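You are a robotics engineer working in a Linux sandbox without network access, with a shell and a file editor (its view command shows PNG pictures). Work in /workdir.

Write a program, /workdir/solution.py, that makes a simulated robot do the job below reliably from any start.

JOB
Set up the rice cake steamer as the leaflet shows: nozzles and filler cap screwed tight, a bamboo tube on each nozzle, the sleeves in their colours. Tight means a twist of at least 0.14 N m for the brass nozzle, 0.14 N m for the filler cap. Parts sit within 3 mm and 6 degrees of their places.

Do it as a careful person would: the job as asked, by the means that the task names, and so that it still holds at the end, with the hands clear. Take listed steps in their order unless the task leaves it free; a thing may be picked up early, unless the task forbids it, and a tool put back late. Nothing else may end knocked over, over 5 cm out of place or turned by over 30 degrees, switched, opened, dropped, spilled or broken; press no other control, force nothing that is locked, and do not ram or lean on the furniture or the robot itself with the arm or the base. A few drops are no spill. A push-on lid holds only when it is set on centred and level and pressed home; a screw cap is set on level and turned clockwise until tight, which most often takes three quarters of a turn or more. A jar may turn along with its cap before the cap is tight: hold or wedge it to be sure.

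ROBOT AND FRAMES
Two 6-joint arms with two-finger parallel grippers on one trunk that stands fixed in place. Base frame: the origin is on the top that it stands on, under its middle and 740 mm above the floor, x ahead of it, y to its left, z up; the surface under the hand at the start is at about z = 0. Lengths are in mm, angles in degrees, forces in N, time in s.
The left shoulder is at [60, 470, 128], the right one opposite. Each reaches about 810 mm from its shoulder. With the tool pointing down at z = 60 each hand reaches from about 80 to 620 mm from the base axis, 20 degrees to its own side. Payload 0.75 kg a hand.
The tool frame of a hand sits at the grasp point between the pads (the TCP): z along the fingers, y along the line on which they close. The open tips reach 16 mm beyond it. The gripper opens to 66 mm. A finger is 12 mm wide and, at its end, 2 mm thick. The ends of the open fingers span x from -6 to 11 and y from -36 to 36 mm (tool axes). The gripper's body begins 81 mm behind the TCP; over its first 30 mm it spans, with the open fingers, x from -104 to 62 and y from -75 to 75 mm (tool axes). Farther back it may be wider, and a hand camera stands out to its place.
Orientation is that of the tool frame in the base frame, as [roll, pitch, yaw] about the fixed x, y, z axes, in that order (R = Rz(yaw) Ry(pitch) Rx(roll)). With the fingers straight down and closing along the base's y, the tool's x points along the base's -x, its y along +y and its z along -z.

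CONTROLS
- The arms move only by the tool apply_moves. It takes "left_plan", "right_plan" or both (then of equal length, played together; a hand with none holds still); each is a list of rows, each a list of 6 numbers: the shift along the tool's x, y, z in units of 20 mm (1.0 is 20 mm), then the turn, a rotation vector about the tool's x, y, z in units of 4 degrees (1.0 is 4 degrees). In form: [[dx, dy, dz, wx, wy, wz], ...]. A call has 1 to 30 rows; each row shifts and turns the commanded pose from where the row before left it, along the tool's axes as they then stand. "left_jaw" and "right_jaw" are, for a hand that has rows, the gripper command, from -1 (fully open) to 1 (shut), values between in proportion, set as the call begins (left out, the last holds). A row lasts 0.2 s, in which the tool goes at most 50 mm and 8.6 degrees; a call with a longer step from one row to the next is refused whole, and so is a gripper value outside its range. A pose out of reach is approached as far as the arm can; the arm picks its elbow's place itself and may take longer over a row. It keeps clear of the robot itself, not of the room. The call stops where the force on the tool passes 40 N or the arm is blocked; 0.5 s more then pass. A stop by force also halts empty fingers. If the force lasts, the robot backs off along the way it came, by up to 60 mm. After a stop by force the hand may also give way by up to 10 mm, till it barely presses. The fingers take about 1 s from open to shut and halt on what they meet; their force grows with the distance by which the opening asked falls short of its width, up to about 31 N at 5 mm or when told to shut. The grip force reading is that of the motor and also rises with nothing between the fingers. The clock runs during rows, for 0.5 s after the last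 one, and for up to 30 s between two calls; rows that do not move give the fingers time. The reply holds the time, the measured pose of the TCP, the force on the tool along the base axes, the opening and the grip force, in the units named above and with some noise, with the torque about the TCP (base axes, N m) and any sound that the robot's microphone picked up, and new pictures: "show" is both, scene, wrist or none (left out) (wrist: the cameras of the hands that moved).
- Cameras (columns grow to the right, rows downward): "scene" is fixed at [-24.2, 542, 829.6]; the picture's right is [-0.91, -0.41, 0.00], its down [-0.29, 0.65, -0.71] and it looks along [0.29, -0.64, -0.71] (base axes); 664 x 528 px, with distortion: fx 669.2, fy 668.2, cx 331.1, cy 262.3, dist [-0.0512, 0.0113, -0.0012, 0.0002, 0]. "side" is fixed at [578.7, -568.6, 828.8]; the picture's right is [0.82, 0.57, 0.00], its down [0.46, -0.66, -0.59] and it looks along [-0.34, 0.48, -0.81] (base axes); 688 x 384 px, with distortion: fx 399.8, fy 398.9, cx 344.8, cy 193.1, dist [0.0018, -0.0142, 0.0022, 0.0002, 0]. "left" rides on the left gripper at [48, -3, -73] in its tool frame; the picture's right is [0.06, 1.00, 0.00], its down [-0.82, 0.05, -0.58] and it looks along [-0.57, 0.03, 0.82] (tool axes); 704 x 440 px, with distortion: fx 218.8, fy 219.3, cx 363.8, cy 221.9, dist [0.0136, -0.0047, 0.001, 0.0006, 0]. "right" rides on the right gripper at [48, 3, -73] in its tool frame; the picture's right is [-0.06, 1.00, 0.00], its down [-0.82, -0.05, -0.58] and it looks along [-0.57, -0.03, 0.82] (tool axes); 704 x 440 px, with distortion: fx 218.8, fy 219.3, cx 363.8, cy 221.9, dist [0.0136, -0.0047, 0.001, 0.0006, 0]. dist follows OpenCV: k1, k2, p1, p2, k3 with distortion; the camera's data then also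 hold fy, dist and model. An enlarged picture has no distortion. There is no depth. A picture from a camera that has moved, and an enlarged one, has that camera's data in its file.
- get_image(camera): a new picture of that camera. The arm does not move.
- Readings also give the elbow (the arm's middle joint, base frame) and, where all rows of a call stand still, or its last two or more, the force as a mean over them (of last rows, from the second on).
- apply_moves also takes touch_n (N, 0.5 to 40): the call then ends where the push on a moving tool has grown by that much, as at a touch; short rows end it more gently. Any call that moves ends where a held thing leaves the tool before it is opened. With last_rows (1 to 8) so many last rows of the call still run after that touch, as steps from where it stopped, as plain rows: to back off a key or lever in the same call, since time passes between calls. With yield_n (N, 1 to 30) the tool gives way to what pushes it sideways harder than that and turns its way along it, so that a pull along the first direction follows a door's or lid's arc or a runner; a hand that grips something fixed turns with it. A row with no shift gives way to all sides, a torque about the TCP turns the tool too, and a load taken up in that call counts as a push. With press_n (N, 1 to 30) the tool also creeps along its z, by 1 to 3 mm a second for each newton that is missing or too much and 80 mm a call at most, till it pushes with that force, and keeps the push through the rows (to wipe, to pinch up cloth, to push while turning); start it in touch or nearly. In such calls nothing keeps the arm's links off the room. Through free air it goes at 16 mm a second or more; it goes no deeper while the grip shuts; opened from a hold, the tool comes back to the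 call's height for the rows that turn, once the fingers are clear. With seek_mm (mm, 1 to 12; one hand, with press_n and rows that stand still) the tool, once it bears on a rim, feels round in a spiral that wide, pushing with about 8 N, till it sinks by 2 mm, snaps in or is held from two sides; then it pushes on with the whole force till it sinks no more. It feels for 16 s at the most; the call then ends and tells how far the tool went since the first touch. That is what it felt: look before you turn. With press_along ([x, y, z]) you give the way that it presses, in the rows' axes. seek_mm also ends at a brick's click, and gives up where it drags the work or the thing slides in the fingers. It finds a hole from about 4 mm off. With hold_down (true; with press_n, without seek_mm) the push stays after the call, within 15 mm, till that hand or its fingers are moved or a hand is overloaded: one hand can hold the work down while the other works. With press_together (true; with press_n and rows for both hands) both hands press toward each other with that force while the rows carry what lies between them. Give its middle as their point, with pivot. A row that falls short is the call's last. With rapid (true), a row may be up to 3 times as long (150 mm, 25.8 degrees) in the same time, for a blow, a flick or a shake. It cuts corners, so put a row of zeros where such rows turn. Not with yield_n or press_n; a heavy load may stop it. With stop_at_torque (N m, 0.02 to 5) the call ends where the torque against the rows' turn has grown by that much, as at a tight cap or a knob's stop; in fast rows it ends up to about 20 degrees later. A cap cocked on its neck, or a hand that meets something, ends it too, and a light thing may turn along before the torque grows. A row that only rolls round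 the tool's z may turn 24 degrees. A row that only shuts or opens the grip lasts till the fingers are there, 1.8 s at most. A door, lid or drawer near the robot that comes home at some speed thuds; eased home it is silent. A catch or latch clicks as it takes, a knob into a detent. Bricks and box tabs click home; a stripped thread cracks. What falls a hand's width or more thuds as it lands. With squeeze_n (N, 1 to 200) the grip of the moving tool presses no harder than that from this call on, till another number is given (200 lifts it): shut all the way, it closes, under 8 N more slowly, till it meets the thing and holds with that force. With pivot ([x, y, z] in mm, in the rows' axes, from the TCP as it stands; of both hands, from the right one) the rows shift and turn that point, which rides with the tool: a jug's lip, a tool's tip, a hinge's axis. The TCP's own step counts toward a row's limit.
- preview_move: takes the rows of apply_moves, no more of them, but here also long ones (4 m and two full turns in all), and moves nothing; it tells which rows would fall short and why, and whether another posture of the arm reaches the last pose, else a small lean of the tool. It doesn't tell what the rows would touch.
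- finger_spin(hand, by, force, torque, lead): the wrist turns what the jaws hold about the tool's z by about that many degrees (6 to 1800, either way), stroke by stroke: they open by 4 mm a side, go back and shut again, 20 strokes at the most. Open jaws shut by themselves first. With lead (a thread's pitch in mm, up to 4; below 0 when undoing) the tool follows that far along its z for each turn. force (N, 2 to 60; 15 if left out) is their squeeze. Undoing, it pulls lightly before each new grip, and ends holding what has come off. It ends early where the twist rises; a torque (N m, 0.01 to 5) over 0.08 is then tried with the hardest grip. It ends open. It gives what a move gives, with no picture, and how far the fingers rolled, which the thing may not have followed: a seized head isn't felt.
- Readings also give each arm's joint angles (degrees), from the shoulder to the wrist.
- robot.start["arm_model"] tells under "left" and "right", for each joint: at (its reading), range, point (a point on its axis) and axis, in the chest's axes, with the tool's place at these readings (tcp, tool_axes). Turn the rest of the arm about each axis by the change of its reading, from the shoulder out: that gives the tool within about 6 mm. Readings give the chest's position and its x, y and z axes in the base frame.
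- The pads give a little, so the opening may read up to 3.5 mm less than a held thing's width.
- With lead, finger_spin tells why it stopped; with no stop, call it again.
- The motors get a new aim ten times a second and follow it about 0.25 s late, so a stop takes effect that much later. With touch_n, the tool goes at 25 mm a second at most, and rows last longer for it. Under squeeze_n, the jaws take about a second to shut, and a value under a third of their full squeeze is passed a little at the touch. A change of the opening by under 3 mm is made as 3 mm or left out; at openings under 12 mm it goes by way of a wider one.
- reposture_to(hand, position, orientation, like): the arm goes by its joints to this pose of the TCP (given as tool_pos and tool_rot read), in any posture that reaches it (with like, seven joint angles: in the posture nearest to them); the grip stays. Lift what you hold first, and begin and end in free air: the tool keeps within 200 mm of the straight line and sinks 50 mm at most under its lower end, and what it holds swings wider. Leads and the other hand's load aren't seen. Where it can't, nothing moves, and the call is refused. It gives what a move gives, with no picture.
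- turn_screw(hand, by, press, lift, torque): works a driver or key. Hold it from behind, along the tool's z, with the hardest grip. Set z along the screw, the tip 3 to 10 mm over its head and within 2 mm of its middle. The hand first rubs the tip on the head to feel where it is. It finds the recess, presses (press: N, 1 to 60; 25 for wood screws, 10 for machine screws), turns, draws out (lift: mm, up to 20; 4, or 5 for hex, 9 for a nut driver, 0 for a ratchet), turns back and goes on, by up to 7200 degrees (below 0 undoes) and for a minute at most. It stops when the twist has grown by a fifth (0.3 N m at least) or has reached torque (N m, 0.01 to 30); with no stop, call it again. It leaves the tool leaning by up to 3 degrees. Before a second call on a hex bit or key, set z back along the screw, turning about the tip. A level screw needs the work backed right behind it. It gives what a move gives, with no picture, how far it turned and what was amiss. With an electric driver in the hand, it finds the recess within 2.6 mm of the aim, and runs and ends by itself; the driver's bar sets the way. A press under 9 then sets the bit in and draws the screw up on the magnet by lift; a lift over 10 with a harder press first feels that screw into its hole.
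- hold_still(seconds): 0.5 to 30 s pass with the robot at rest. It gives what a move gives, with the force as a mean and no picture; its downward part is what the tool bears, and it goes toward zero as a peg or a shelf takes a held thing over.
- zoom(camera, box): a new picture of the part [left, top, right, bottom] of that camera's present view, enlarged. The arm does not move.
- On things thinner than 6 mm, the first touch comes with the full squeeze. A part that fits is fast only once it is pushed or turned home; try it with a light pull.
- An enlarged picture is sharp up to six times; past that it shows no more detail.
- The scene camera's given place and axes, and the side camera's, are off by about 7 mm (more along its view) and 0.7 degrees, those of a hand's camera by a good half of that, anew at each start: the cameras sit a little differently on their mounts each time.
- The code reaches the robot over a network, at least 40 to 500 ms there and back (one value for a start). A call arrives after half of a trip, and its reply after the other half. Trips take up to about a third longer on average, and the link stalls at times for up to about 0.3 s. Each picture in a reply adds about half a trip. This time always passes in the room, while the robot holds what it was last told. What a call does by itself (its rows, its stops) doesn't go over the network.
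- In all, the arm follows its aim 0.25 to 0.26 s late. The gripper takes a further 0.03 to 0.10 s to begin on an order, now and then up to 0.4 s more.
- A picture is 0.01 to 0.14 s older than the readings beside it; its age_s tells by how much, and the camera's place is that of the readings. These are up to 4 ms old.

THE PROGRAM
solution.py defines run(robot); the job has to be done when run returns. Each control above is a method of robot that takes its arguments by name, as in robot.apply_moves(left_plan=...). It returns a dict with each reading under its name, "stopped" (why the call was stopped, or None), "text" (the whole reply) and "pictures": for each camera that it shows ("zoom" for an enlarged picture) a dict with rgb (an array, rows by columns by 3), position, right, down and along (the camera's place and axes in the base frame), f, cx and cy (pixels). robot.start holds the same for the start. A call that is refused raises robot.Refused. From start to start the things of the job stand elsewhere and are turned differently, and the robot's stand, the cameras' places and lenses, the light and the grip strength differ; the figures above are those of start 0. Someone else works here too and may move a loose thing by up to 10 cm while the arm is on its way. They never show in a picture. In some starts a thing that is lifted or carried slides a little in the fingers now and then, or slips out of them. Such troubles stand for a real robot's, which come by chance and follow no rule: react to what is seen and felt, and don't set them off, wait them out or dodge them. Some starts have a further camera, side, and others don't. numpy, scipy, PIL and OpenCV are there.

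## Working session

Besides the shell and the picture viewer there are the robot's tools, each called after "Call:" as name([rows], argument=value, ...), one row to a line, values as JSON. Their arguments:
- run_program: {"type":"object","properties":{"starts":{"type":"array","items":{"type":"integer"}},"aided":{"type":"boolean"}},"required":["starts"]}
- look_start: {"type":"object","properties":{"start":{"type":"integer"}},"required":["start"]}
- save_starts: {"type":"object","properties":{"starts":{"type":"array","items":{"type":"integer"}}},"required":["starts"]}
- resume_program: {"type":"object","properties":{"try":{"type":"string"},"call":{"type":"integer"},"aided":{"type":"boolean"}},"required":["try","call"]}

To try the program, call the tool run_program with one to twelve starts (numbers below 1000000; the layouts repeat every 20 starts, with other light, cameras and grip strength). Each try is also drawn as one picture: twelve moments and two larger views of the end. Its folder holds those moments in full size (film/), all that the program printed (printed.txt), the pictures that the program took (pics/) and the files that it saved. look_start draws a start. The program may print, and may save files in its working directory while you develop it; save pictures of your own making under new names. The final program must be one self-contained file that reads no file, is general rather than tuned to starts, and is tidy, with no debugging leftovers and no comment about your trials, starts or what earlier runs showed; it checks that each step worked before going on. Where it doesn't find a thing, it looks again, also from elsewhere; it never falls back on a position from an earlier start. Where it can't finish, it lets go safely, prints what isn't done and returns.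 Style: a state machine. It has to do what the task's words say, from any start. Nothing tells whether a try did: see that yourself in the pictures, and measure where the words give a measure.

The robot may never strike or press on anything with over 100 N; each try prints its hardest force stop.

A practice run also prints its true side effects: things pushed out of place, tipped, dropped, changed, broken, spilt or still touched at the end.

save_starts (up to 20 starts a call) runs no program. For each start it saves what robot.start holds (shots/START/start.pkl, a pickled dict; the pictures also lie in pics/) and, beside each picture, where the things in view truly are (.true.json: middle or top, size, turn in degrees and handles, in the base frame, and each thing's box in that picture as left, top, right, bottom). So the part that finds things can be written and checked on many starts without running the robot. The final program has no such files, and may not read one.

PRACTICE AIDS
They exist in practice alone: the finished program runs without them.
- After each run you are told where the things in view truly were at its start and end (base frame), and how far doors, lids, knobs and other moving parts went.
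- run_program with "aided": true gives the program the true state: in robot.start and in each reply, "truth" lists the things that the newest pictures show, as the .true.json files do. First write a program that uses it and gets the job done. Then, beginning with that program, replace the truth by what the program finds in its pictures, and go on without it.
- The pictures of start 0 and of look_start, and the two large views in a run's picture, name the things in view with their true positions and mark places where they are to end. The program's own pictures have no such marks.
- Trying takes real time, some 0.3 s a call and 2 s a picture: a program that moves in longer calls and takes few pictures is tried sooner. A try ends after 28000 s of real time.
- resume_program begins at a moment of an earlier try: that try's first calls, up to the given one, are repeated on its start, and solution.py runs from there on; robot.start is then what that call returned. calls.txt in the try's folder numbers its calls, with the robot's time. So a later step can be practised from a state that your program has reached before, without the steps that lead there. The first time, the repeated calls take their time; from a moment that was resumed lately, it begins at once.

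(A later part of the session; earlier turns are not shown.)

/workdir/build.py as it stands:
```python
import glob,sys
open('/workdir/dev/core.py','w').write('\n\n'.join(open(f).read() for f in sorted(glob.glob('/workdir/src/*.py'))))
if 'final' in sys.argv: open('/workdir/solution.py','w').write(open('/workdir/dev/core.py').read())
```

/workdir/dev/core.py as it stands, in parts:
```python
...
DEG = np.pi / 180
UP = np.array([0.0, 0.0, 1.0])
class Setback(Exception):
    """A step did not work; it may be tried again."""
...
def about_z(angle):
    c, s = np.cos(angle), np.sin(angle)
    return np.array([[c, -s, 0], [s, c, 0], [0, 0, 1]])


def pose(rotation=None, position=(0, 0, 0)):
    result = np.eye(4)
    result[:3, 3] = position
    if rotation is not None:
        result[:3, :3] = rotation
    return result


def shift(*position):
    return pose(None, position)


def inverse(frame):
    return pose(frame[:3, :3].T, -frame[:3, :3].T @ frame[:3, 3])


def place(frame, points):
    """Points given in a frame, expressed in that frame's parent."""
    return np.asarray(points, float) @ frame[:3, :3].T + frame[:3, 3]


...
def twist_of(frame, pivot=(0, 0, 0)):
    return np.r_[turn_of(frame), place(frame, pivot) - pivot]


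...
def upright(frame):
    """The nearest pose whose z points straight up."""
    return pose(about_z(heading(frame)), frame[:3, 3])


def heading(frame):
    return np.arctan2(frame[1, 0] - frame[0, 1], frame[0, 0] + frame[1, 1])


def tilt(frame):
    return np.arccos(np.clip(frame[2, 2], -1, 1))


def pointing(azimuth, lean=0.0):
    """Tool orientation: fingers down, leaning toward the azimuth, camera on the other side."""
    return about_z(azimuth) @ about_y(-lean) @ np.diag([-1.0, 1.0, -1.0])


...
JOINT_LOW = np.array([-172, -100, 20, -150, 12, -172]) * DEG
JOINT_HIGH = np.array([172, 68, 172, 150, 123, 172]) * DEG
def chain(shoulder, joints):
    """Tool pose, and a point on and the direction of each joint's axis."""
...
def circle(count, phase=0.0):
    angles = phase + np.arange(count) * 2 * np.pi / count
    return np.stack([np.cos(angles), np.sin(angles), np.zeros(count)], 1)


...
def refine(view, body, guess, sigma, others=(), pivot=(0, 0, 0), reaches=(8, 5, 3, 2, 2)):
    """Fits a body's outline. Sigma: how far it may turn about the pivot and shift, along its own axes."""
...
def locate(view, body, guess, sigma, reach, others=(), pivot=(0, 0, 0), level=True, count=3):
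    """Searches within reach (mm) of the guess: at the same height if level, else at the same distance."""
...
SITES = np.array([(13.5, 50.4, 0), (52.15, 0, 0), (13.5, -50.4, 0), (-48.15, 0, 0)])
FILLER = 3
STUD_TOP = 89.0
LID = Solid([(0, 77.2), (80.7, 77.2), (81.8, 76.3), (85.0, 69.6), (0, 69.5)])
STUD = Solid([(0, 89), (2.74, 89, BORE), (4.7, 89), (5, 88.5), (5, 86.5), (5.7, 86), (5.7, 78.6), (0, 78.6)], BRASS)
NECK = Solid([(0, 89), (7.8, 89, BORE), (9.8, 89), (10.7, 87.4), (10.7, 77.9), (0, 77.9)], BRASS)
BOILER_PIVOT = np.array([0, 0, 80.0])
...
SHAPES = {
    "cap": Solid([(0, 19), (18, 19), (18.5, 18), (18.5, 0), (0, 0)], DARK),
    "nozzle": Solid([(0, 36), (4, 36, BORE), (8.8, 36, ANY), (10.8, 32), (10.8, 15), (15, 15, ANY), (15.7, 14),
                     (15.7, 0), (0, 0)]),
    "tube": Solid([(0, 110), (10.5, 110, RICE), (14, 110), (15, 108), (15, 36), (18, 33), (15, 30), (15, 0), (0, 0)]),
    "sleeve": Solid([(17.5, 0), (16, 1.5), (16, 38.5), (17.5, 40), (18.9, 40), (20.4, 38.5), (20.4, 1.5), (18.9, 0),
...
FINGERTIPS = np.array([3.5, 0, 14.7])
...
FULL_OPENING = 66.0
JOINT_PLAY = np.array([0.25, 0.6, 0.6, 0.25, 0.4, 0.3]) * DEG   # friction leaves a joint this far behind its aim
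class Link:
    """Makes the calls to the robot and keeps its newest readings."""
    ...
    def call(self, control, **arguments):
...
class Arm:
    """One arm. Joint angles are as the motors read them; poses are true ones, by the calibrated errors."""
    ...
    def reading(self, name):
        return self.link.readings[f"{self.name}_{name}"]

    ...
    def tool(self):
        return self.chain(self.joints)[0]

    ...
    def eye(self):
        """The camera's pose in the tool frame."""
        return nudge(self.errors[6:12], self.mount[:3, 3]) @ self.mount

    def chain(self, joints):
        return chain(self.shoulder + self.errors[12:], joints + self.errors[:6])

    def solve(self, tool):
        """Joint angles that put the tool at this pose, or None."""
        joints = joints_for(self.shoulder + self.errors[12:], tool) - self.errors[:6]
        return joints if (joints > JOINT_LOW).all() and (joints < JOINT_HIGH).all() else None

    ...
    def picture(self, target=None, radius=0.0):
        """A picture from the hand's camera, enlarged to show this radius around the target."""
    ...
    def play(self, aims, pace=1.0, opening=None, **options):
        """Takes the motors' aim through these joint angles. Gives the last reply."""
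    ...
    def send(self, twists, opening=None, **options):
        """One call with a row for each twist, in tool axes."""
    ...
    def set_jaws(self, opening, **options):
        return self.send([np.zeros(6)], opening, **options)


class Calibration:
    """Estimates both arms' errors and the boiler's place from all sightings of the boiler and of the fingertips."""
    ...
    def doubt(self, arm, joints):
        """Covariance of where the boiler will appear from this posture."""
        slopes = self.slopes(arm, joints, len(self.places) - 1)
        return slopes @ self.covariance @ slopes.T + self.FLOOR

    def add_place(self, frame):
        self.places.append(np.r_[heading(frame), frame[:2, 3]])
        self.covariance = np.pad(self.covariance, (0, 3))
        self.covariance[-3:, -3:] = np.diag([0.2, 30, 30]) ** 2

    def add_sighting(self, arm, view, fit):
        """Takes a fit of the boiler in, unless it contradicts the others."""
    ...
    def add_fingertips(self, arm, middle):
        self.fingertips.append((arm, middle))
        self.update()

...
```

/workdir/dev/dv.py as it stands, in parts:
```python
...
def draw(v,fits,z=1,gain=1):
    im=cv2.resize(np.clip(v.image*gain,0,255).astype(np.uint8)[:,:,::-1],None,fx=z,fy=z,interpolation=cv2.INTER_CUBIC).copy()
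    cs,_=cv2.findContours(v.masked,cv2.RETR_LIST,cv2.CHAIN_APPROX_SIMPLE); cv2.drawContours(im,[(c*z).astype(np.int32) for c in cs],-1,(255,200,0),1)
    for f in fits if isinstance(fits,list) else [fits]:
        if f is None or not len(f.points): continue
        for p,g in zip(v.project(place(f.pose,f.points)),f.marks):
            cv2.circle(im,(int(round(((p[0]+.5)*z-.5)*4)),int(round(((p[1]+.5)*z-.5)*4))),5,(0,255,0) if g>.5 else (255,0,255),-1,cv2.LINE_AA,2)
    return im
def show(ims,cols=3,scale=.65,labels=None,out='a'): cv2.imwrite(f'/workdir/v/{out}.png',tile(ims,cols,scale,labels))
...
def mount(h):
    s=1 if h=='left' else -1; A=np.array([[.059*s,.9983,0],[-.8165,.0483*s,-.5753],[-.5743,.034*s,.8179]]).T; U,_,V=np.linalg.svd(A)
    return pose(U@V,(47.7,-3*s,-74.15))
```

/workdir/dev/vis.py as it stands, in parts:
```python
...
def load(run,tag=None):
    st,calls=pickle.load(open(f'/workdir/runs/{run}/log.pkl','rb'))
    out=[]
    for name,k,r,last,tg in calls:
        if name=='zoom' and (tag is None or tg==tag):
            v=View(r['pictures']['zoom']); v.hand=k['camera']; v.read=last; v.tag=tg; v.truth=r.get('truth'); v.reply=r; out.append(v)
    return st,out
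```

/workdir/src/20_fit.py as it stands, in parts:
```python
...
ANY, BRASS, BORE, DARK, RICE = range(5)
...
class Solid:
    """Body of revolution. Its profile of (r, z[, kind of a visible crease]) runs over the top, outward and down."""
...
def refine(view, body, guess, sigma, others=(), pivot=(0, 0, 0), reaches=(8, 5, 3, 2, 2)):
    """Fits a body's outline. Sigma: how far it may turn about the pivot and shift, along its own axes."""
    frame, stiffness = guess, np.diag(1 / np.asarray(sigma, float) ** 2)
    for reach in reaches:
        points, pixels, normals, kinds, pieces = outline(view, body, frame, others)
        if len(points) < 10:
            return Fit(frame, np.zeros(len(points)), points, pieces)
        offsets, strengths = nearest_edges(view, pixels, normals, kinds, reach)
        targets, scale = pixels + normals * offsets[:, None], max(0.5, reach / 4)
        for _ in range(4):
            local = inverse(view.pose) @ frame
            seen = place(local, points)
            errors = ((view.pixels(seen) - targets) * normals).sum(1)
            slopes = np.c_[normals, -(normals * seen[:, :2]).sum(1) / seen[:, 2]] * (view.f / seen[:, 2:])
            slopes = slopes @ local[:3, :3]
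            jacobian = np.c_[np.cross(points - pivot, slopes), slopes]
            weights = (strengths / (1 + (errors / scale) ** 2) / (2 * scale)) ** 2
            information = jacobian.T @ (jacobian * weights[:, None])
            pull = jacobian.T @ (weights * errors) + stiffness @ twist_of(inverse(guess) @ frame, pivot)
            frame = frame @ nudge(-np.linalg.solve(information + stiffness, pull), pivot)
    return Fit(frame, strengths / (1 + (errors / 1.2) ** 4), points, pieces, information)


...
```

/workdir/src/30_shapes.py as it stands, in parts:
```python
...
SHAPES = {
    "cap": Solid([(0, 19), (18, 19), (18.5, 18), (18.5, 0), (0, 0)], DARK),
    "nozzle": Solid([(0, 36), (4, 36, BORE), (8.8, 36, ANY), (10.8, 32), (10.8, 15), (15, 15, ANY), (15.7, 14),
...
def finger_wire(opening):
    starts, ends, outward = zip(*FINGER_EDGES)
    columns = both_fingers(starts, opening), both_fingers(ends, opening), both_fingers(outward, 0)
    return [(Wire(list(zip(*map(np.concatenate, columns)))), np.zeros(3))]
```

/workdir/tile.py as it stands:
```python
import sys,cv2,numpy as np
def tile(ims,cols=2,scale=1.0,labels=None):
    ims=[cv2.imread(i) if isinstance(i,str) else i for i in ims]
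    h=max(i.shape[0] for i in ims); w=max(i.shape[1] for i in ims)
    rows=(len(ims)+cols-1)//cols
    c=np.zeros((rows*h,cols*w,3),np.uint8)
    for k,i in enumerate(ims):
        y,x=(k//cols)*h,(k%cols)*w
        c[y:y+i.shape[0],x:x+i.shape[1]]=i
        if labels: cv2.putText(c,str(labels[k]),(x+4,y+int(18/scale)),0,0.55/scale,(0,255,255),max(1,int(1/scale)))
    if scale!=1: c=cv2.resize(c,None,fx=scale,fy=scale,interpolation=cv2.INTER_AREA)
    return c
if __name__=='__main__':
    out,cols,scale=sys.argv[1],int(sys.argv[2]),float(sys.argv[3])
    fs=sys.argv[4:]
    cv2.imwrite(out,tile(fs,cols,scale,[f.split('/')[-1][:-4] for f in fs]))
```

View /workdir/v/a.png

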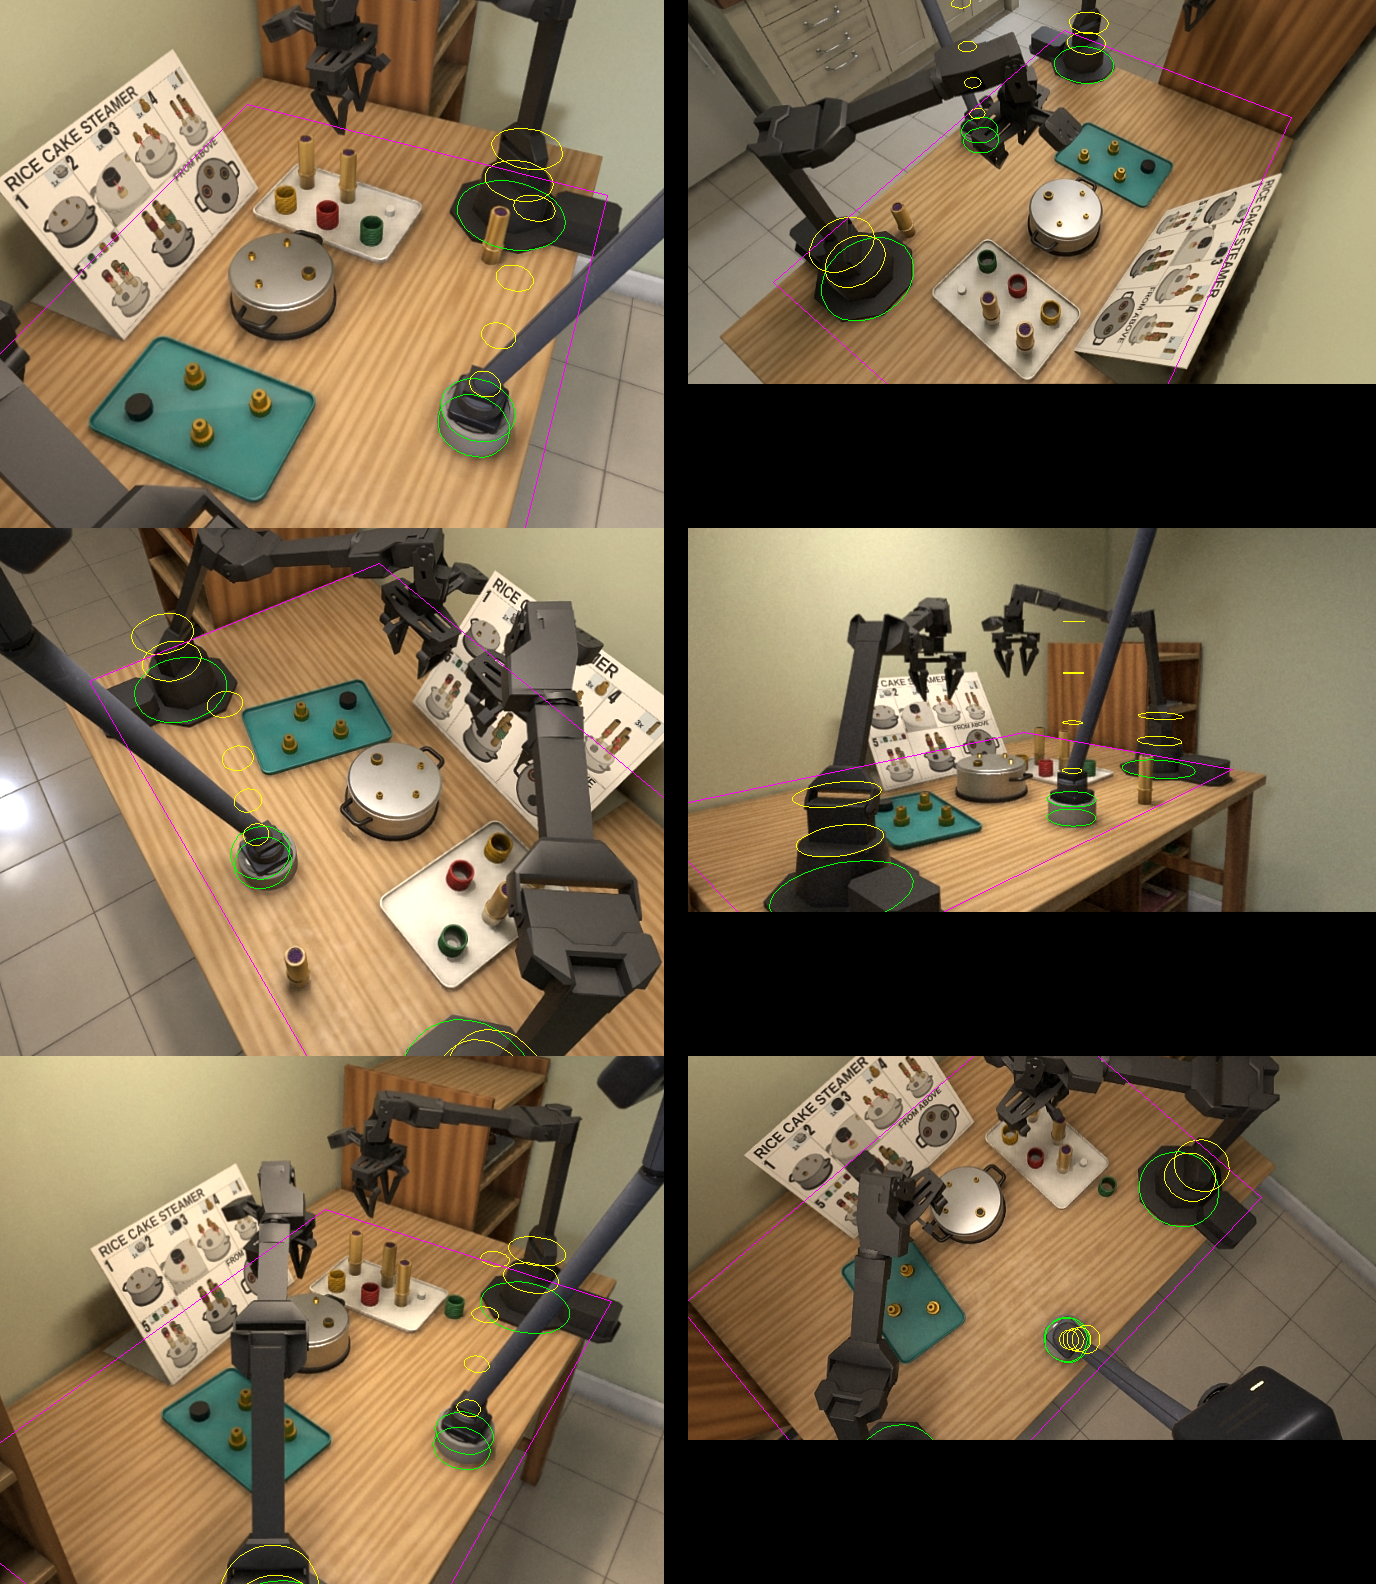

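```bash
cd /workdir && cat > src/50_scene.py <<'E'
# ---------------------------------------------------------------- what stands where, and ways between it

# Upright columns (x, y, radius, top) that enclose the camera pole and the arms' bases.
FIXTURES = [(0, 0, 52, 50), (0, 0, 38, 105), (-25, 0, 35, 900)] + [
    (x, side * 470, radius, top) for side in (1, -1) for x, radius, top in ((60, 102, 22), (60, 65, 175), (-80, 62, 65))]
TABLE_SIDES = 590.0


@dataclass(eq=False)
class Part:
    kind: str
    pose: np.ndarray
    colour: str = None
    site: int = None            # where on the boiler it sits
    seat: float = 0.0           # how high its foot is there
    grip: np.ndarray = None     # its pose in the tool frame while it is held

    @property
    def shape(self):
        return SHAPES[self.kind]

    @property
    def body(self):
        return [(self.shape, np.zeros(3))]

    @property
    def middle(self):
        return place(self.pose, UP * self.shape.high / 2)

    def spheres(self, frame):
        """Spheres that stay within its ends and reach its widest radius."""
        shape = self.shape
        inset = min(shape.radius, shape.high / 2)
        axis = np.outer(np.linspace(inset, shape.high - inset, int(shape.high / 25) + 1), UP)
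        centres = (axis[:, None] + circle(6) * (shape.radius - inset)).reshape(-1, 3)
        return np.c_[place(frame, centres), np.full(len(centres), inset)]

    def columns(self):
        if tilt(self.pose) < 10 * DEG:
            return [(*self.middle[:2], self.shape.radius, self.pose[2, 3] + self.shape.high)]
        return [(x, y, radius, z + radius) for x, y, z, radius in self.spheres(self.pose)]


class Scene:
    """The things found so far, and how near an arm comes to them."""

    def __init__(self, arms, calibration):
        self.arms, self.calibration = arms, calibration
        self.parts = []
        self.leaflet = None
        self.random = np.random.default_rng(0)

    @property
    def boiler(self):
        return self.calibration.boiler()

    def mounted(self, site, kind=None):
        return [part for part in self.parts if part.site == site and kind in (None, part.kind)]

    def boiler_body(self):
        body = [(LID, np.zeros(3))]
        for site, offset in enumerate(SITES):
            parts = self.mounted(site)
            body += [(part.shape, offset + UP * part.seat) for part in parts]
            body += [] if parts else [(NECK if site == FILLER else STUD, offset)]
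        return body

    def columns(self, without=()):
        columns = list(FIXTURES)
        if self.calibration.places:
            boiler = [(0, 0, 89, 78), (0, 84, 36, 66), (0, -84, 36, 66)] + [(x, y, 9, STUD_TOP) for x, y, _ in SITES]
            columns += [(*place(self.boiler, (x, y, 0))[:2], radius, top) for x, y, radius, top in boiler]
        for part in self.parts:
            if part.site is not None:
                part.pose = self.boiler @ shift(*SITES[part.site] + UP * part.seat)
            if part.grip is None and part not in without:
                columns += part.columns()
        return np.array(columns, float)

    def gauge(self, arm, opening=None, without=(), load=True):
        """A function that tells the least clearance of the arm at given joint angles."""
        columns = self.columns(without)
        other = self.arms[1 - self.arms.index(arm)]
        neighbour = other.spheres(other.joints, FULL_OPENING)
        opening = arm.opening if opening is None else opening

        def clearance(joints):
            spheres = arm.spheres(joints, opening)
            if arm.held and load:
                spheres = np.r_[arm.held.spheres(arm.chain(joints)[0] @ arm.held.grip), spheres]
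            centres, radii = spheres[:, :3], spheres[:, 3]
            beside = np.linalg.norm(centres[:, None, :2] - columns[:, :2], axis=2) - columns[:, 2]
            above = centres[:, 2:] - columns[:, 3]
            gaps = np.where((beside > 0) & (above > 0), np.hypot(beside, above), np.maximum(beside, above)).min(1)
            apart = (np.linalg.norm(centres[:, None] - neighbour[:, :3], axis=2) - neighbour[:, 3]).min(1) - 25
            shelves = np.maximum(TABLE_SIDES - abs(centres[:, 1]), 180 - centres[:, 0])
            gaps = np.min([gaps, apart, shelves, centres[:, 2] + 5], axis=0)
            if self.leaflet is not None:
                gaps = np.minimum(gaps, self.leaflet.distance(centres) - 10)
            return (gaps - radii).min()

        return clearance

    def route(self, arm, goal, margin=18.0):
        """Postures to pass through, the last of them the goal, that keep clear of everything."""
        clearance, start = self.gauge(arm), arm.joints
        reach = np.array([550, 550, 400, 250, 250, 110])

        def length(a, b):
            return np.linalg.norm((a - b) * reach)

        def free(a, b):
            stops = np.linspace(a, b, int(length(a, b) / 12) + 3)[1:-1]
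            return all(clearance(joints) >= min(margin, *(gap + 0.08 * length(joints, end) for end, gap in ends))
                       for joints in self.random.permutation(stops))

        ends = [(end, clearance(end) - 2) for end in (start, goal)]
        if free(start, goal):
            return [goal]
        spread = np.array([0.25, 0.2, 0.2, 0.1, 0.15, 0.3])
        for scale in (0.5, 1.0, 2.0):
            stops = (start + self.random.random((150, 1)) * (goal - start)
                     + scale * (self.random.normal(size=(150, 6)) * spread + [0, -0.25, 0, 0, 0.15, 0]))
            stops = [stop for stop in np.clip(stops, JOINT_LOW, JOINT_HIGH) if clearance(stop) > margin]
            stops.sort(key=lambda stop: length(start, stop) + length(stop, goal))
            outward = [stop for stop in stops[:60] if free(start, stop)]
            inward = [stop for stop in stops[:60] if free(stop, goal)]
            ways = sorted(itertools.product(outward, inward),
                          key=lambda way: length(start, way[0]) + length(*way) + length(way[1], goal))
            for first, second in ways[:40]:
                if first is second:
                    return [first, goal]
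                if free(first, second):
                    return [first, second, goal]
        raise Setback(f"no clear way for the {arm.name} arm")
E
python3 build.py; cat > dev/xp.py <<'E'
from dv import *
class Log:
    def __init__(s,robot): s.r=robot; s.calls=[]; s.last=robot.start; s.start=robot.start; s.Refused=robot.Refused; s.tag=None; s.views=[]
    def __getattr__(s,name):
        def f(**k):
            r=getattr(s.r,name)(**k)
            if 'left_tool_pos' in r: s.last=r
            s.calls.append((name,k,r,s.last if name in('zoom','get_image') else None,s.tag)); return r
        return f
    def save(s): pickle.dump((s.start,s.calls),open('log.pkl','wb'))
KIND={'filler cap':'cap','brass nozzle':'nozzle','bamboo tube':'tube'}
class X:
    def __init__(s,robot,state=None):
        s.log=Log(robot); s.link=Link(s.log); s.views=[]
        if state:
            s.arms,s.cal,s.scene,s.extra=pickle.load(open(state,'rb'))
            for a in s.arms: a.link=s.link
        else:
            s.arms=[Arm(s.link,'left'),Arm(s.link,'right')]; s.cal=Calibration(s.arms); s.scene=Scene(s.arms,s.cal); s.extra={}
            for t in robot.start['truth']:
                k=KIND.get(t['name'],'sleeve' if 'sleeve' in t['name'] else None); c=np.array(t['centre'])
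                if k: s.scene.parts.append(Part(k,shift(c[0],c[1],round((c[2]-SHAPES[k].high/2)/4)*4),t['name'].split()[0]))
                if t['name']=='steamer boiler': s.cal.add_place(pose(about_z((t['yaw']+90)*DEG),[c[0],c[1],0]))
                if 'leaflet' in t['name']: s.scene.leaflet=Leaf(c,t['yaw'])
        s.L,s.R=s.arms
    def keep(s,name):
        for a in s.arms: a.link=None
        pickle.dump((s.arms,s.cal,s.scene,s.extra),open(name+'.pkl','wb')); print('KEPT',name,'after call',len(s.log.calls))
        for a in s.arms: a.link=s.link
    def done(s):
        for v in s.views: v.maps={}
        pickle.dump(s.views,open('views.pkl','wb'))
    def look(s,arm,P,r,tag):
        v=arm.picture(P,r); v.tag=tag; v.hand=arm.name; v.opening=arm.opening; v.truth=s.log.calls[-1][2].get('truth'); s.views.append(v); return v
    def travel(s,arm,q,**k):
        arm.aim=arm.joints+np.clip(arm.aim-arm.joints,-JOINT_PLAY,JOINT_PLAY)
        r=arm.play(s.scene.route(arm,q),**k)
        if r['stopped']: print('STOP',r['text']); raise Setback('stop')
    def park(s,arm): s.travel(arm,arm.solve(pose(pointing(-arm.side*30*DEG),(250,arm.side*400,310))))
    def vantages(s,arm,target,dists,leans=(0,20,35),off=14):
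        g=s.scene.gauge(arm); out=[]
        for az in np.arange(0,360,20):
            for lean in leans:
                for d in dists:
                    R=pointing(az*DEG,lean*DEG); T=pose(R,target-R@(arm.eye[:3,3]+d*np.array([-np.sin(off*DEG),0,np.cos(off*DEG)]))); q=arm.solve(T)
                    if q is not None and abs(q[3])<80*DEG and q[4]>25*DEG and g(q)>30: out.append(q)
        return out
    def calibrate(s,arm,n=5):
        C=s.cal
        for i in range(n):
            B=place(C.boiler(),BOILER_PIVOT); qs=s.vantages(arm,B,(210,270))
            q=max(qs,key=lambda q:np.linalg.slogdet(C.doubt(arm,q))[1]-1.0*np.abs(q-arm.joints).max())
            s.travel(arm,q,opening=66)
            if i==0:
                v=s.look(arm,place(arm.tool,FINGERTIPS),62,'fingers'); v.masked[:]=0; v.pose=arm.mount
                f=max((locate(v,finger_wire(arm.opening),shift(*(arm.mount[:3,2]*d)),[.003]*3+[5]*3,13,pivot=FINGERTIPS,level=False,count=2) for d in (-10,-5,0,5,10)),key=lambda f:f.score)
                print('fingers %.2f'%f.score,f.pose[:3,3]); C.add_fingertips(arm,place(inverse(arm.mount)@f.pose,FINGERTIPS))
            sd=np.sqrt(np.diag(C.doubt(arm,q))); v=s.look(arm,B,125 if sd[3:].max()>3 else 100,'boiler')
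            f=locate(v,s.scene.boiler_body(),C.boiler(),[.1]*3+[20]*3,min(60,6+3*sd[3:].max()),pivot=BOILER_PIVOT,level=False,count=3)
            e=twist_of(inverse(C.boiler())@f.pose,BOILER_PIVOT); e[:3]/=DEG; ok=f.score>.7 and C.add_sighting(arm,v,f)
            print(arm.name,'%.2f'%f.score,ok,e,np.degrees(q).round())
        print('  errors',arm.errors/np.r_[[DEG]*9,[1]*6],'boiler',C.places[-1]/[DEG,1,1])
    def settle(s,arm,goal,way=-UP,tol=.35,n=4,back=12):
        target=arm.solve(goal); b=arm.solve(shift(*-way*back)@goal)-target
        for j in(0,3,4,5): b[j]=np.sign(b[j]+1e-4)*max(abs(b[j]),2*JOINT_PLAY[j])
        lag=-np.sign(b)*JOINT_PLAY*.5
        for i in range(n):
            aim=target+lag; arm.play([aim+b,aim+b,aim+b/2,aim]); lag=aim-arm.joints
            e=twist_of(arm.tool@inverse(goal),goal[:3,3]); print('   settle',e/np.r_[[DEG]*3,1,1,1],'lag',lag/DEG)
            if np.hypot(*e[3:5])<tol and abs(e[5])<1.5 and np.linalg.norm(e[:2])<.4*DEG: break
    def line(s,arm,d,pace=.12,**k):
        T=arm.tool; lag=arm.aim-arm.joints; d=np.array(d,float); n=int(np.linalg.norm(d)/15)+1
        r=arm.play([arm.solve(shift(*d*u)@T)+lag for u in np.arange(1,n+1)/n],pace,**k)
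        s.say(arm,r,'line',shift(*d)@T); return r
    def say(s,arm,r,what,goal=None):
        T=arm.tool; e='' if goal is None else twist_of(T@inverse(goal),goal[:3,3])/np.r_[[DEG]*3,1,1,1]
        known=('t','stopped','text','pictures','truth')
        print(what,'t',r.get('t'),'at',T[:3,3],'tilt %.1f'%(180-tilt(T)/DEG),'err',e,'F',r.get(arm.name+'_force'),'M',r.get(arm.name+'_ft_torque'),'open',arm.opening,arm.reading('gripper_force'),'|',r['stopped'],{k:v for k,v in r.items() if k not in known and not k.startswith(('left_','right_','chest'))})
    def truth(s,v,name,near):
        c=[t for t in v.truth if name in t['name']]
        if c: t=min(c,key=lambda t:np.linalg.norm(np.array(t['centre'])-near)); print('   truth',name,t['centre'],'yaw',t['yaw'],'tilt',t['tilt'],'est',np.array(near)); return t
class Leaf:
    def __init__(s,c,yaw): s.R=about_z((yaw+90)*DEG); s.c=np.array([c[0],c[1],0])
    def distance(s,P):
        Q=(P-s.c)@s.R; return np.max([-(Q[:,0]+96)*.866+Q[:,2]*.5,abs(Q[:,1])-210,Q[:,2]-265],axis=0)
E
cat > solution.py <<'E'
import sys; sys.path.insert(0,'/workdir/dev')
from xp import *
def run(robot):
    x=X(robot); L,R=x.arms
    try:
        x.park(L); x.calibrate(R); x.park(R); x.calibrate(L); x.keep('cal')
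        cap=[p for p in x.scene.parts if p.kind=='cap'][0]
        az=-60*DEG; G=pose(pointing(az),cap.pose[:3,3]+UP*20)
        x.travel(L,L.solve(shift(0,0,60)@G),opening=56)
        v=x.look(L,cap.middle,40,'cap'); f=locate(v,cap.body,cap.pose,[.003,.003,.001,20,20,.5],20); print('cap',f.score,f.pose[:3,3]); x.truth(v,'cap',place(f.pose,UP*9.5))
        cap.pose=upright(f.pose); G=pose(pointing(az),cap.pose[:3,3]+UP*20); G=G@shift(-2,0,0)
        x.settle(L,shift(0,0,22)@G); x.line(L,[0,0,-22])
        r=L.set_jaws(0); x.say(L,r,'shut',G); x.line(L,[0,0,70],.3)
        x.keep('held')
        v=x.look(L,place(L.tool,[0,0,10]),36,'held cap'); g=inverse(G)@cap.pose; f=refine(v,cap.body,v.tool@g,[.05]*3+[3]*3,reaches=(16,10,7,5,3,2)); print('held',f.score,twist_of(inverse(v.tool@g)@f.pose)/np.r_[[DEG]*3,1,1,1]); x.truth(v,'cap',place(f.pose,UP*9.5))
    finally: x.done()
E
```

```text
(no output)
```

Call:
run_program(starts=[3], aided=true)

```text
start 3: the program ran to its end; ended at 54 s after 34 calls; force stops 0; side effects: bumbong cap is still touched; picture: runs/007_start3/film.png
truly, at the start (base frame, mm): steamer boiler middle [248.0, -5.0, 45.0], turned -92.0 degrees; bamboo tube middle [198.0, -281.0, 59.0], turned -129.0 degrees; red rattan sleeve middle [255.0, -213.0, 24.0], turned -88.0 degrees; bamboo tube middle [257.0, -293.0, 59.0], turned -88.0 degrees; yellow rattan sleeve middle [345.0, -210.0, 24.0], turned -88.0 degrees; bamboo tube middle [347.0, -290.0, 59.0], turned -88.0 degrees; green rattan sleeve middle [56.0, -234.0, 20.0], turned 63.0 degrees; brass nozzle middle [168.0, 209.0, 22.0], turned -95.0 degrees; brass nozzle middle [224.0, 279.0, 22.0], turned -95.0 degrees; brass nozzle middle [277.0, 199.0, 22.0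], turned -95.0 degrees; filler cap middle [329.0, 270.0, 14.0], turned -95.0 degrees; rice cake steamer leaflet middle [531.0, 22.0, 133.0], turned -93.0 degrees; bamboo tray middle [256.0, -253.0, 9.0], turned -88.0 degrees; nozzle tray middle [241.0, 243.0, 7.0], turned -95.0 degrees
truly, at the end (base frame, mm): steamer boiler middle [248.0, -5.0, 45.0], turned -92.0 degrees; bamboo tube middle [198.0, -281.0, 59.0], turned -129.0 degrees; red rattan sleeve middle [255.0, -213.0, 24.0], turned -88.0 degrees; bamboo tube middle [257.0, -293.0, 59.0], turned -88.0 degrees; yellow rattan sleeve middle [345.0, -210.0, 24.0], turned -88.0 degrees; bamboo tube middle [347.0, -290.0, 59.0], turned -88.0 degrees; green rattan sleeve middle [56.0, -234.0, 20.0], turned 63.0 degrees; brass nozzle middle [168.0, 209.0, 22.0], turned -95.0 degrees; brass nozzle middle [224.0, 279.0, 22.0], turned -95.0 degrees; brass nozzle middle [277.0, 199.0, 22.0], turned -95.0 degrees; filler cap middle [325.0, 272.0, 72.0], turned -95.0 degrees; nozzle tray middle [241.0, 243.0, 7.0], turned -95.0 degrees; rice cake steamer leaflet middle [531.0, 22.0, 133.0], turned -93.0 degrees; bamboo tray middle [256.0, -253.0, 9.0], turned -88.0 degrees
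t 0.92 True [ 2.29  0.97 -0.49 -5.94  9.72  3.45] [ 68.  30.  50.   0. 100.  48.]
right 0.93 True [ 0.45 -0.08 -0.4   0.98  1.14  0.42] [ 45.  -5. 103.  33.  62. -65.]
right 0.92 True [ 0.16  0.04 -0.05 -0.98  0.17 -0.68] [  48.   43.   38.   36.  108. -104.]
right 0.92 True [ 0.03  0.15 -0.01  0.07  0.55  0.75] [ 88.  -9. 108. -28.  58.  58.]
right 0.92 True [-0.    0.16 -0.02  0.12  0.21  0.25] [ 88.  -9. 108. -28.  58.  58.]
  errors [ 0.    0.34  0.01 -1.85  1.65  0.03 -0.27  0.16 -0.03  3.03  2.84 -0.63 -0.   -0.   -0.06] boiler [ -2.88 247.73  -7.31]
fingers 0.98 [ 0.18 -2.   -2.05]
left 0.96 True [-0.09  0.31  0.73 -1.89  1.34  0.61] [-57.   7.  79. -14.  79.  44.]
left 0.93 True [ 0.36 -0.06  0.14  0.25  1.68 -1.15] [-89.  11.  91.  35.  69. -80.]
left 0.94 True [-0.24 -0.35  0.09  0.08 -0.26 -0.45] [ -69.   35.   41.   -0.  104. -129.]
left 0.94 True [-0.1  -0.19  0.02 -0.14 -0.13 -0.15] [ -69.   35.   41.   -0.  104. -129.]
left 0.94 True [ 0.09 -0.02  0.01 -0.19  0.23 -0.3 ] [-89.  -6. 105.  30.  61. -59.]
  errors [-0.5   0.05 -0.13  0.39 -0.03 -0.27  0.    0.11  0.04 -0.37  1.62  1.92 -0.    0.37 -0.  ] boiler [ -2.37 243.92  -6.18]
KEPT cal after call 24
cap 0.4884700407500772 [328.04 267.69   4.12]
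   truth cap [329.0, 270.0, 14.0] yaw -95.0 tilt 0 est [328.04 267.69  13.62]
   settle [-0.77 -0.01 -0.55  0.88 -4.46  3.71] lag [ 0.03  0.43  0.98  0.61 -0.54 -0.97]
   settle [ 0.17 -0.05 -0.05  0.14  1.03 -0.28] lag [-0.02  0.45  0.89  0.4  -0.53 -0.95]
   settle [ 0.17 -0.05 -0.05 -0.37  0.14  0.12] lag [ 0.09  0.49  0.87  0.2  -0.61 -0.76]
   settle [-0.15  0.11  0.05  1.02  0.04  0.61] lag [-0.12  0.43  1.09  0.42 -0.77 -1.06]
line t 50.3 at [329.94 265.34  24.9 ] tilt 0.3 err [-0.15  0.05  0.08 -0.13 -0.66  0.17] F [2.1, -0.1, 5.6] M [0.22, 0.23, -0.07] open 56.1 0.2 | None {"left joints allow a turn about the tool's z of": [150.0, -190.0]}
shut t 51.4 at [329.83 265.04  24.6 ] tilt 0.4 err [-0.39  0.11  0.13  0.79 -0.92  0.48] F [3.2, -2.1, 7.1] M [0.27, 0.35, -0.1] open 36.9 27.7 | None {"left joints allow a turn about the tool's z of": [150.0, -190.0]}
line t 54.0 at [326.6  266.93  82.66] tilt 1.5 err [  0.9    1.28  -0.12  -3.23   1.89 -11.94] F [-0.9, 0.4, -7.0] M [-0.19, -0.2, 0.04] open 36.9 28.1 | None {"left joints allow a turn about the tool's z of": [150.0, -190.0]}
KEPT held after call 33
held 0.7571882737794784 [ 0.2  -1.19  0.03 -0.73  1.04  0.07]
   truth cap [325.0, 272.0, 72.0] yaw -95.0 tilt 2 est [324.26 269.94  72.58]
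```

```bash
cd /workdir && tail -5 runs/007_start3/calls.txt | cut -c1-200; cat > dev/t1.py <<'E'
from dv import *
vs=pickle.load(open('runs/007_start3/views.pkl','rb'))
show([draw(v,None,1,1.3) for v in (vs[7],vs[8],vs[-2],vs[-1])],2,1)
E
python3 dev/t1.py
```

```text
30 48.5 s apply_moves
31 50.3 s apply_moves
32 51.4 s apply_moves
33 54.0 s apply_moves
34 54.2 s zoom
```

View /workdir/v/a.png

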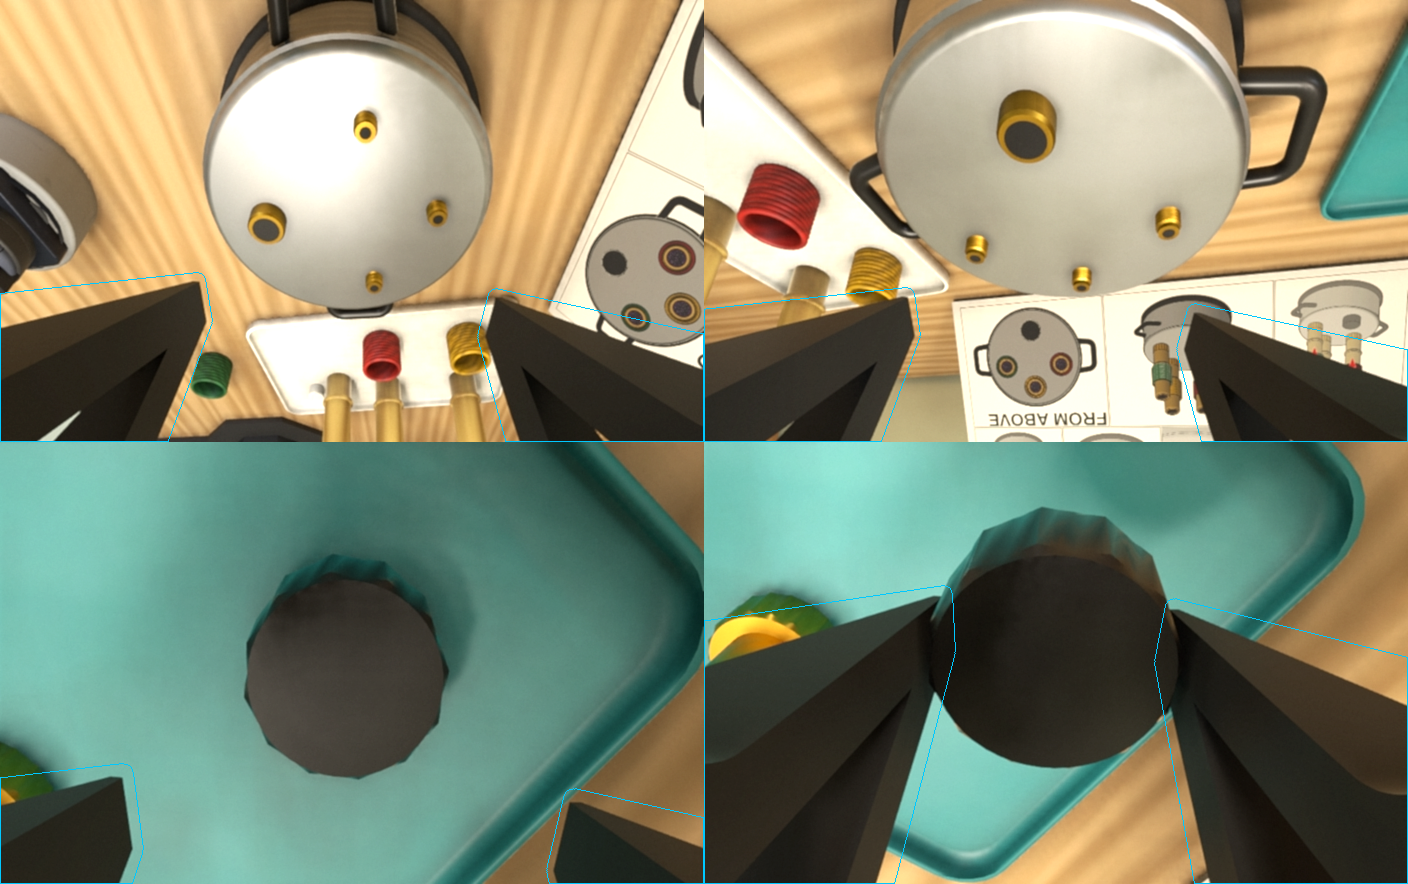

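```bash
cd /workdir && python3 - <<'E'
s=open('src/20_fit.py').read()
s=s.replace('''    frame, stiffness = guess, np.diag(1 / np.asarray(sigma, float) ** 2)
    for reach in reaches:
''','''    frame, stiffness = guess, np.diag(1 / np.asarray(sigma, float) ** 2)
    grain = max(1.0, 0.28 * view.f / np.linalg.norm(place(guess, pivot) - view.pose[:3, 3]))
    for reach in np.multiply(reaches, grain):
''').replace("(errors / 1.2) ** 4","(errors / (1.2 * grain)) ** 4")
open('src/20_fit.py','w').write(s)
s=open('src/30_shapes.py').read()
s=s.replace("Solid([(0, 19), (18, 19), (18.5, 18), (18.5, 0), (0, 0)], DARK)","Solid([(0, 19), (18.2, 19), (18.6, 17), (18.6, 0), (0, 0)], DARK)")
open('src/30_shapes.py','w').write(s)
s=open('dev/xp.py').read()
s=s.replace("arm.play([aim+b,aim+b,aim+b/2,aim])","arm.play([aim+b*u for u in (1,1,.7,.45,.25,.1,0)])")
s=s.replace("class Leaf:",'''    def held(s,arm,part,g,pv):
        v=s.look(arm,place(arm.tool@g,pv),45 if part.kind!='tube' else 70,'held '+part.kind); v.guess=v.tool@g
        f=refine(v,part.body,v.tool@g,[.05]*3+[3]*3,pivot=pv,reaches=(16,10,7,5,3,2)); v.fit=f
        print('held',f.score,twist_of(inverse(v.tool@g)@f.pose,pv)/np.r_[[DEG]*3,1,1,1]); s.truth(v,part.kind,place(f.pose,UP*part.shape.high/2))
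        part.grip=inverse(v.tool)@f.pose; arm.held=part
    def boiler(s,arm,r=100):
        B=s.cal.boiler(); v=s.look(arm,place(B,BOILER_PIVOT),r,'boiler'); o=[(arm.held.shape,v.tool@arm.held.grip)] if arm.held else []
        f=refine(v,s.scene.boiler_body(),B,[.002,.002,.03,3,3,1],o,BOILER_PIVOT); v.fit=f
        print('boiler %.2f'%f.score,len(f.marks),twist_of(inverse(B)@f.pose,BOILER_PIVOT)/np.r_[[DEG]*3,1,1,1],[round(float(f.marks[f.pieces==k].sum())) for k in range(5)]); s.truth(v,'boiler',place(f.pose,UP*45)); return f.pose
class Leaf:''')
open('dev/xp.py','w').write(s)
E
python3 build.py; cat > solution.py <<'E'
import sys; sys.path.insert(0,'/workdir/dev')
from xp import *
def run(robot):
    x=X(robot,'/workdir/runs/007_start3/held.pkl'); L,R=x.arms
    try:
        cap=[p for p in x.scene.parts if p.kind=='cap'][0]
        x.held(L,cap,inverse(pose(pointing(-60*DEG),cap.pose[:3,3]+UP*20)@shift(-2,0,0))@cap.pose,UP*10)
        def goal(B,z,az=-20*DEG):
            T=pose(pointing(az))@cap.grip; T=pose(about_z(heading(T)),place(B,SITES[3]*[1,1,0])*[1,1,0]+UP*z); return T@inverse(cap.grip)
        B=x.cal.boiler(); x.travel(L,L.solve(goal(B,135))); B=x.boiler(L)
        x.settle(L,goal(B,97)); B=x.boiler(L); x.keep('over')
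        for i in range(4):
            r=x.line(L,[0,0,-5]); print('   cap',(L.tool@cap.grip)[:3,3]-place(B,SITES[3]))
        r=L.send([np.zeros(6)]*5,press_n=4); x.say(L,r,'press'); print('   cap',(L.tool@cap.grip)[:3,3]-place(B,SITES[3]))
        x.held(L,cap,cap.grip,UP*10); x.keep('on')
        r=x.link.call('finger_spin',hand='left',by=720,force=20,torque=.2,lead=2); x.say(L,r,'spin'); print(r['text'])
        x.keep('spun')
        x.held(L,cap,cap.grip,UP*10)
    finally: x.done()
E
```

```text
(no output)
```

Call:
resume_program(try="007_start3", call=33, aided=true)

```text
start 3: the program ran to its end; ended at 102 s after 16 calls; force stops 0; side effects: bumbong cap is still touched; picture: runs/008_start3/film.png
truly, at the start (base frame, mm): steamer boiler middle [248.0, -5.0, 45.0], turned -92.0 degrees; bamboo tube middle [198.0, -281.0, 59.0], turned -129.0 degrees; red rattan sleeve middle [255.0, -213.0, 24.0], turned -88.0 degrees; bamboo tube middle [257.0, -293.0, 59.0], turned -88.0 degrees; yellow rattan sleeve middle [345.0, -210.0, 24.0], turned -88.0 degrees; bamboo tube middle [347.0, -290.0, 59.0], turned -88.0 degrees; green rattan sleeve middle [56.0, -234.0, 20.0], turned 63.0 degrees; brass nozzle middle [168.0, 209.0, 22.0], turned -95.0 degrees; brass nozzle middle [224.0, 279.0, 22.0], turned -95.0 degrees; brass nozzle middle [277.0, 199.0, 22.0], turned -95.0 degrees; filler cap middle [329.0, 270.0, 14.0], turned -95.0 degrees; rice cake steamer leaflet middle [531.0, 22.0, 133.0], turned -93.0 degrees; bamboo tray middle [256.0, -253.0, 9.0], turned -88.0 degrees; nozzle tray middle [241.0, 243.0, 7.0], turned -95.0 degrees
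truly, at the end (base frame, mm): steamer boiler middle [248.0, -5.0, 45.0], turned -92.0 degrees; bamboo tube middle [198.0, -281.0, 59.0], turned -129.0 degrees; red rattan sleeve middle [255.0, -213.0, 24.0], turned -88.0 degrees; bamboo tube middle [257.0, -293.0, 59.0], turned -88.0 degrees; yellow rattan sleeve middle [345.0, -210.0, 24.0], turned -88.0 degrees; bamboo tube middle [347.0, -290.0, 59.0], turned -88.0 degrees; green rattan sleeve middle [56.0, -234.0, 20.0], turned 63.0 degrees; brass nozzle middle [168.0, 209.0, 22.0], turned -95.0 degrees; brass nozzle middle [224.0, 279.0, 22.0], turned -95.0 degrees; brass nozzle middle [277.0, 199.0, 22.0], turned -95.0 degrees; filler cap middle [200.0, -3.0, 92.0], turned 98.0 degrees; nozzle tray middle [241.0, 243.0, 7.0], turned -95.0 degrees; bamboo tray middle [256.0, -253.0, 9.0], turned -88.0 degrees; rice cake steamer leaflet middle [531.0, 22.0, 133.0], turned -93.0 degrees
44.07  -5.68  44.93]
KEPT over after call 8
line t 66.2 at [198.62  -4.67 113.8 ] tilt 1.2 err [-0.22 -0.02 -0.   -0.   -0.2   2.  ] F [1.6, -5.1, 4.1] M [0.34, 0.0, 0.01] open 36.9 27.7 | None {"left joints allow a turn about the tool's z of": [220.0, -120.0]}
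   cap [-0.3  -0.54 93.22]
line t 67.1 at [198.72  -4.48 109.6 ] tilt 1.4 err [-0.22 -0.02 -0.11  0.1   0.19  0.8 ] F [1.5, -3.7, 4.4] M [0.3, 0.02, 0.03] open 36.9 28.4 | None {"left joints allow a turn about the tool's z of": [220.0, -120.0]}
   cap [-0.19 -0.42 89.02]
line t 67.9 at [198.92  -4.78 106.8 ] tilt 1.5 err [-0.13 -0.06 -0.    0.2  -0.31  2.2 ] F [0.8, -3.0, 5.3] M [0.33, 0.1, -0.01] open 36.9 28.1 | None {"left joints allow a turn about the tool's z of": [220.0, -120.0]}
   cap [ 0.03 -0.78 86.21]
line t 68.8 at [199.82  -4.69 103.2 ] tilt 1.5 err [-0.03 -0.09 -0.    0.9   0.09  1.4 ] F [1.3, -3.2, 12.5] M [0.61, 0.02, 0.03] open 36.9 27.7 | None {"left joints allow a turn about the tool's z of": [220.0, -120.0]}
   cap [ 0.96 -0.7  82.61]
press t 70.4 at [199.82  -4.69 103.2 ] tilt 1.5 err  F [0.2, 0.1, 7.8] M [0.42, -0.08, 0.02] open 36.9 28.2 | None {"left joints allow a turn about the tool's z of": [220.0, -120.0]}
   cap [ 0.96 -0.7  82.61]
held 0.7208672969547434 [ 1.72 -1.04 -0.07  0.44 -0.8  -0.89]
   truth cap [200.0, -3.0, 94.0] yaw -56.0 tilt 0 est [197.59  -4.34  91.21]
KEPT on after call 14
spin t 101.6 at [193.65  -0.95 100.59] tilt 1.7 err  F [1.9, -7.9, 3.3] M [0.48, -0.03, 0.03] open 36.9 16.5 | the arm has no room for the strokes {'fingers rolled': 203.0, 'strokes': 5}
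t: 101.6
left_tool_pos: [196.3, 0.1, 100.4]
left_tool_rot: [178.1, -0.1, -44.9]
left_force: [1.9, -7.9, 3.3]
left_ft_torque: [0.48, -0.03, 0.03]
left_opening: 36.9
left_gripper_force: 16.5
left_joint angles: [73.2, 27.8, 0.0, 74.8, 1.6, 76.3, -152.1]
left_elbow: [116.0, 286.1, 365.9]
right_tool_pos: [250.7, -392.9, 309.4]
right_tool_rot: [177.6, 2.1, -149.6]
right_force: [-0.8, -0.3, 0.0]
right_ft_torque: [-0.03, -0.01, -0.03]
right_opening: 66.0
right_gripper_force: 0.0
right_joint angles: [19.3, -27.8, 0.0, 100.9, 2.8, 105.3, -10.4]
right_elbow: [-21.9, -499.2, 420.9]
chest position: [0.1, 0.1, 128.0]
chest axes: [[1.0, 0.0, 0.0], [0.0, 1.0, 0.0], [0.0, 0.0, 1.0]]
fingers rolled: 203.0
strokes: 5
stopped: the arm has no room for the strokes
KEPT spun after call 15
held 0.6718152722571287 [-0.18 -0.12  0.   -0.41  0.6   2.45]
   truth cap [200.0, -3.0, 92.0] yaw 98.0 tilt 0 est [195.76  -2.81  90.95]
```

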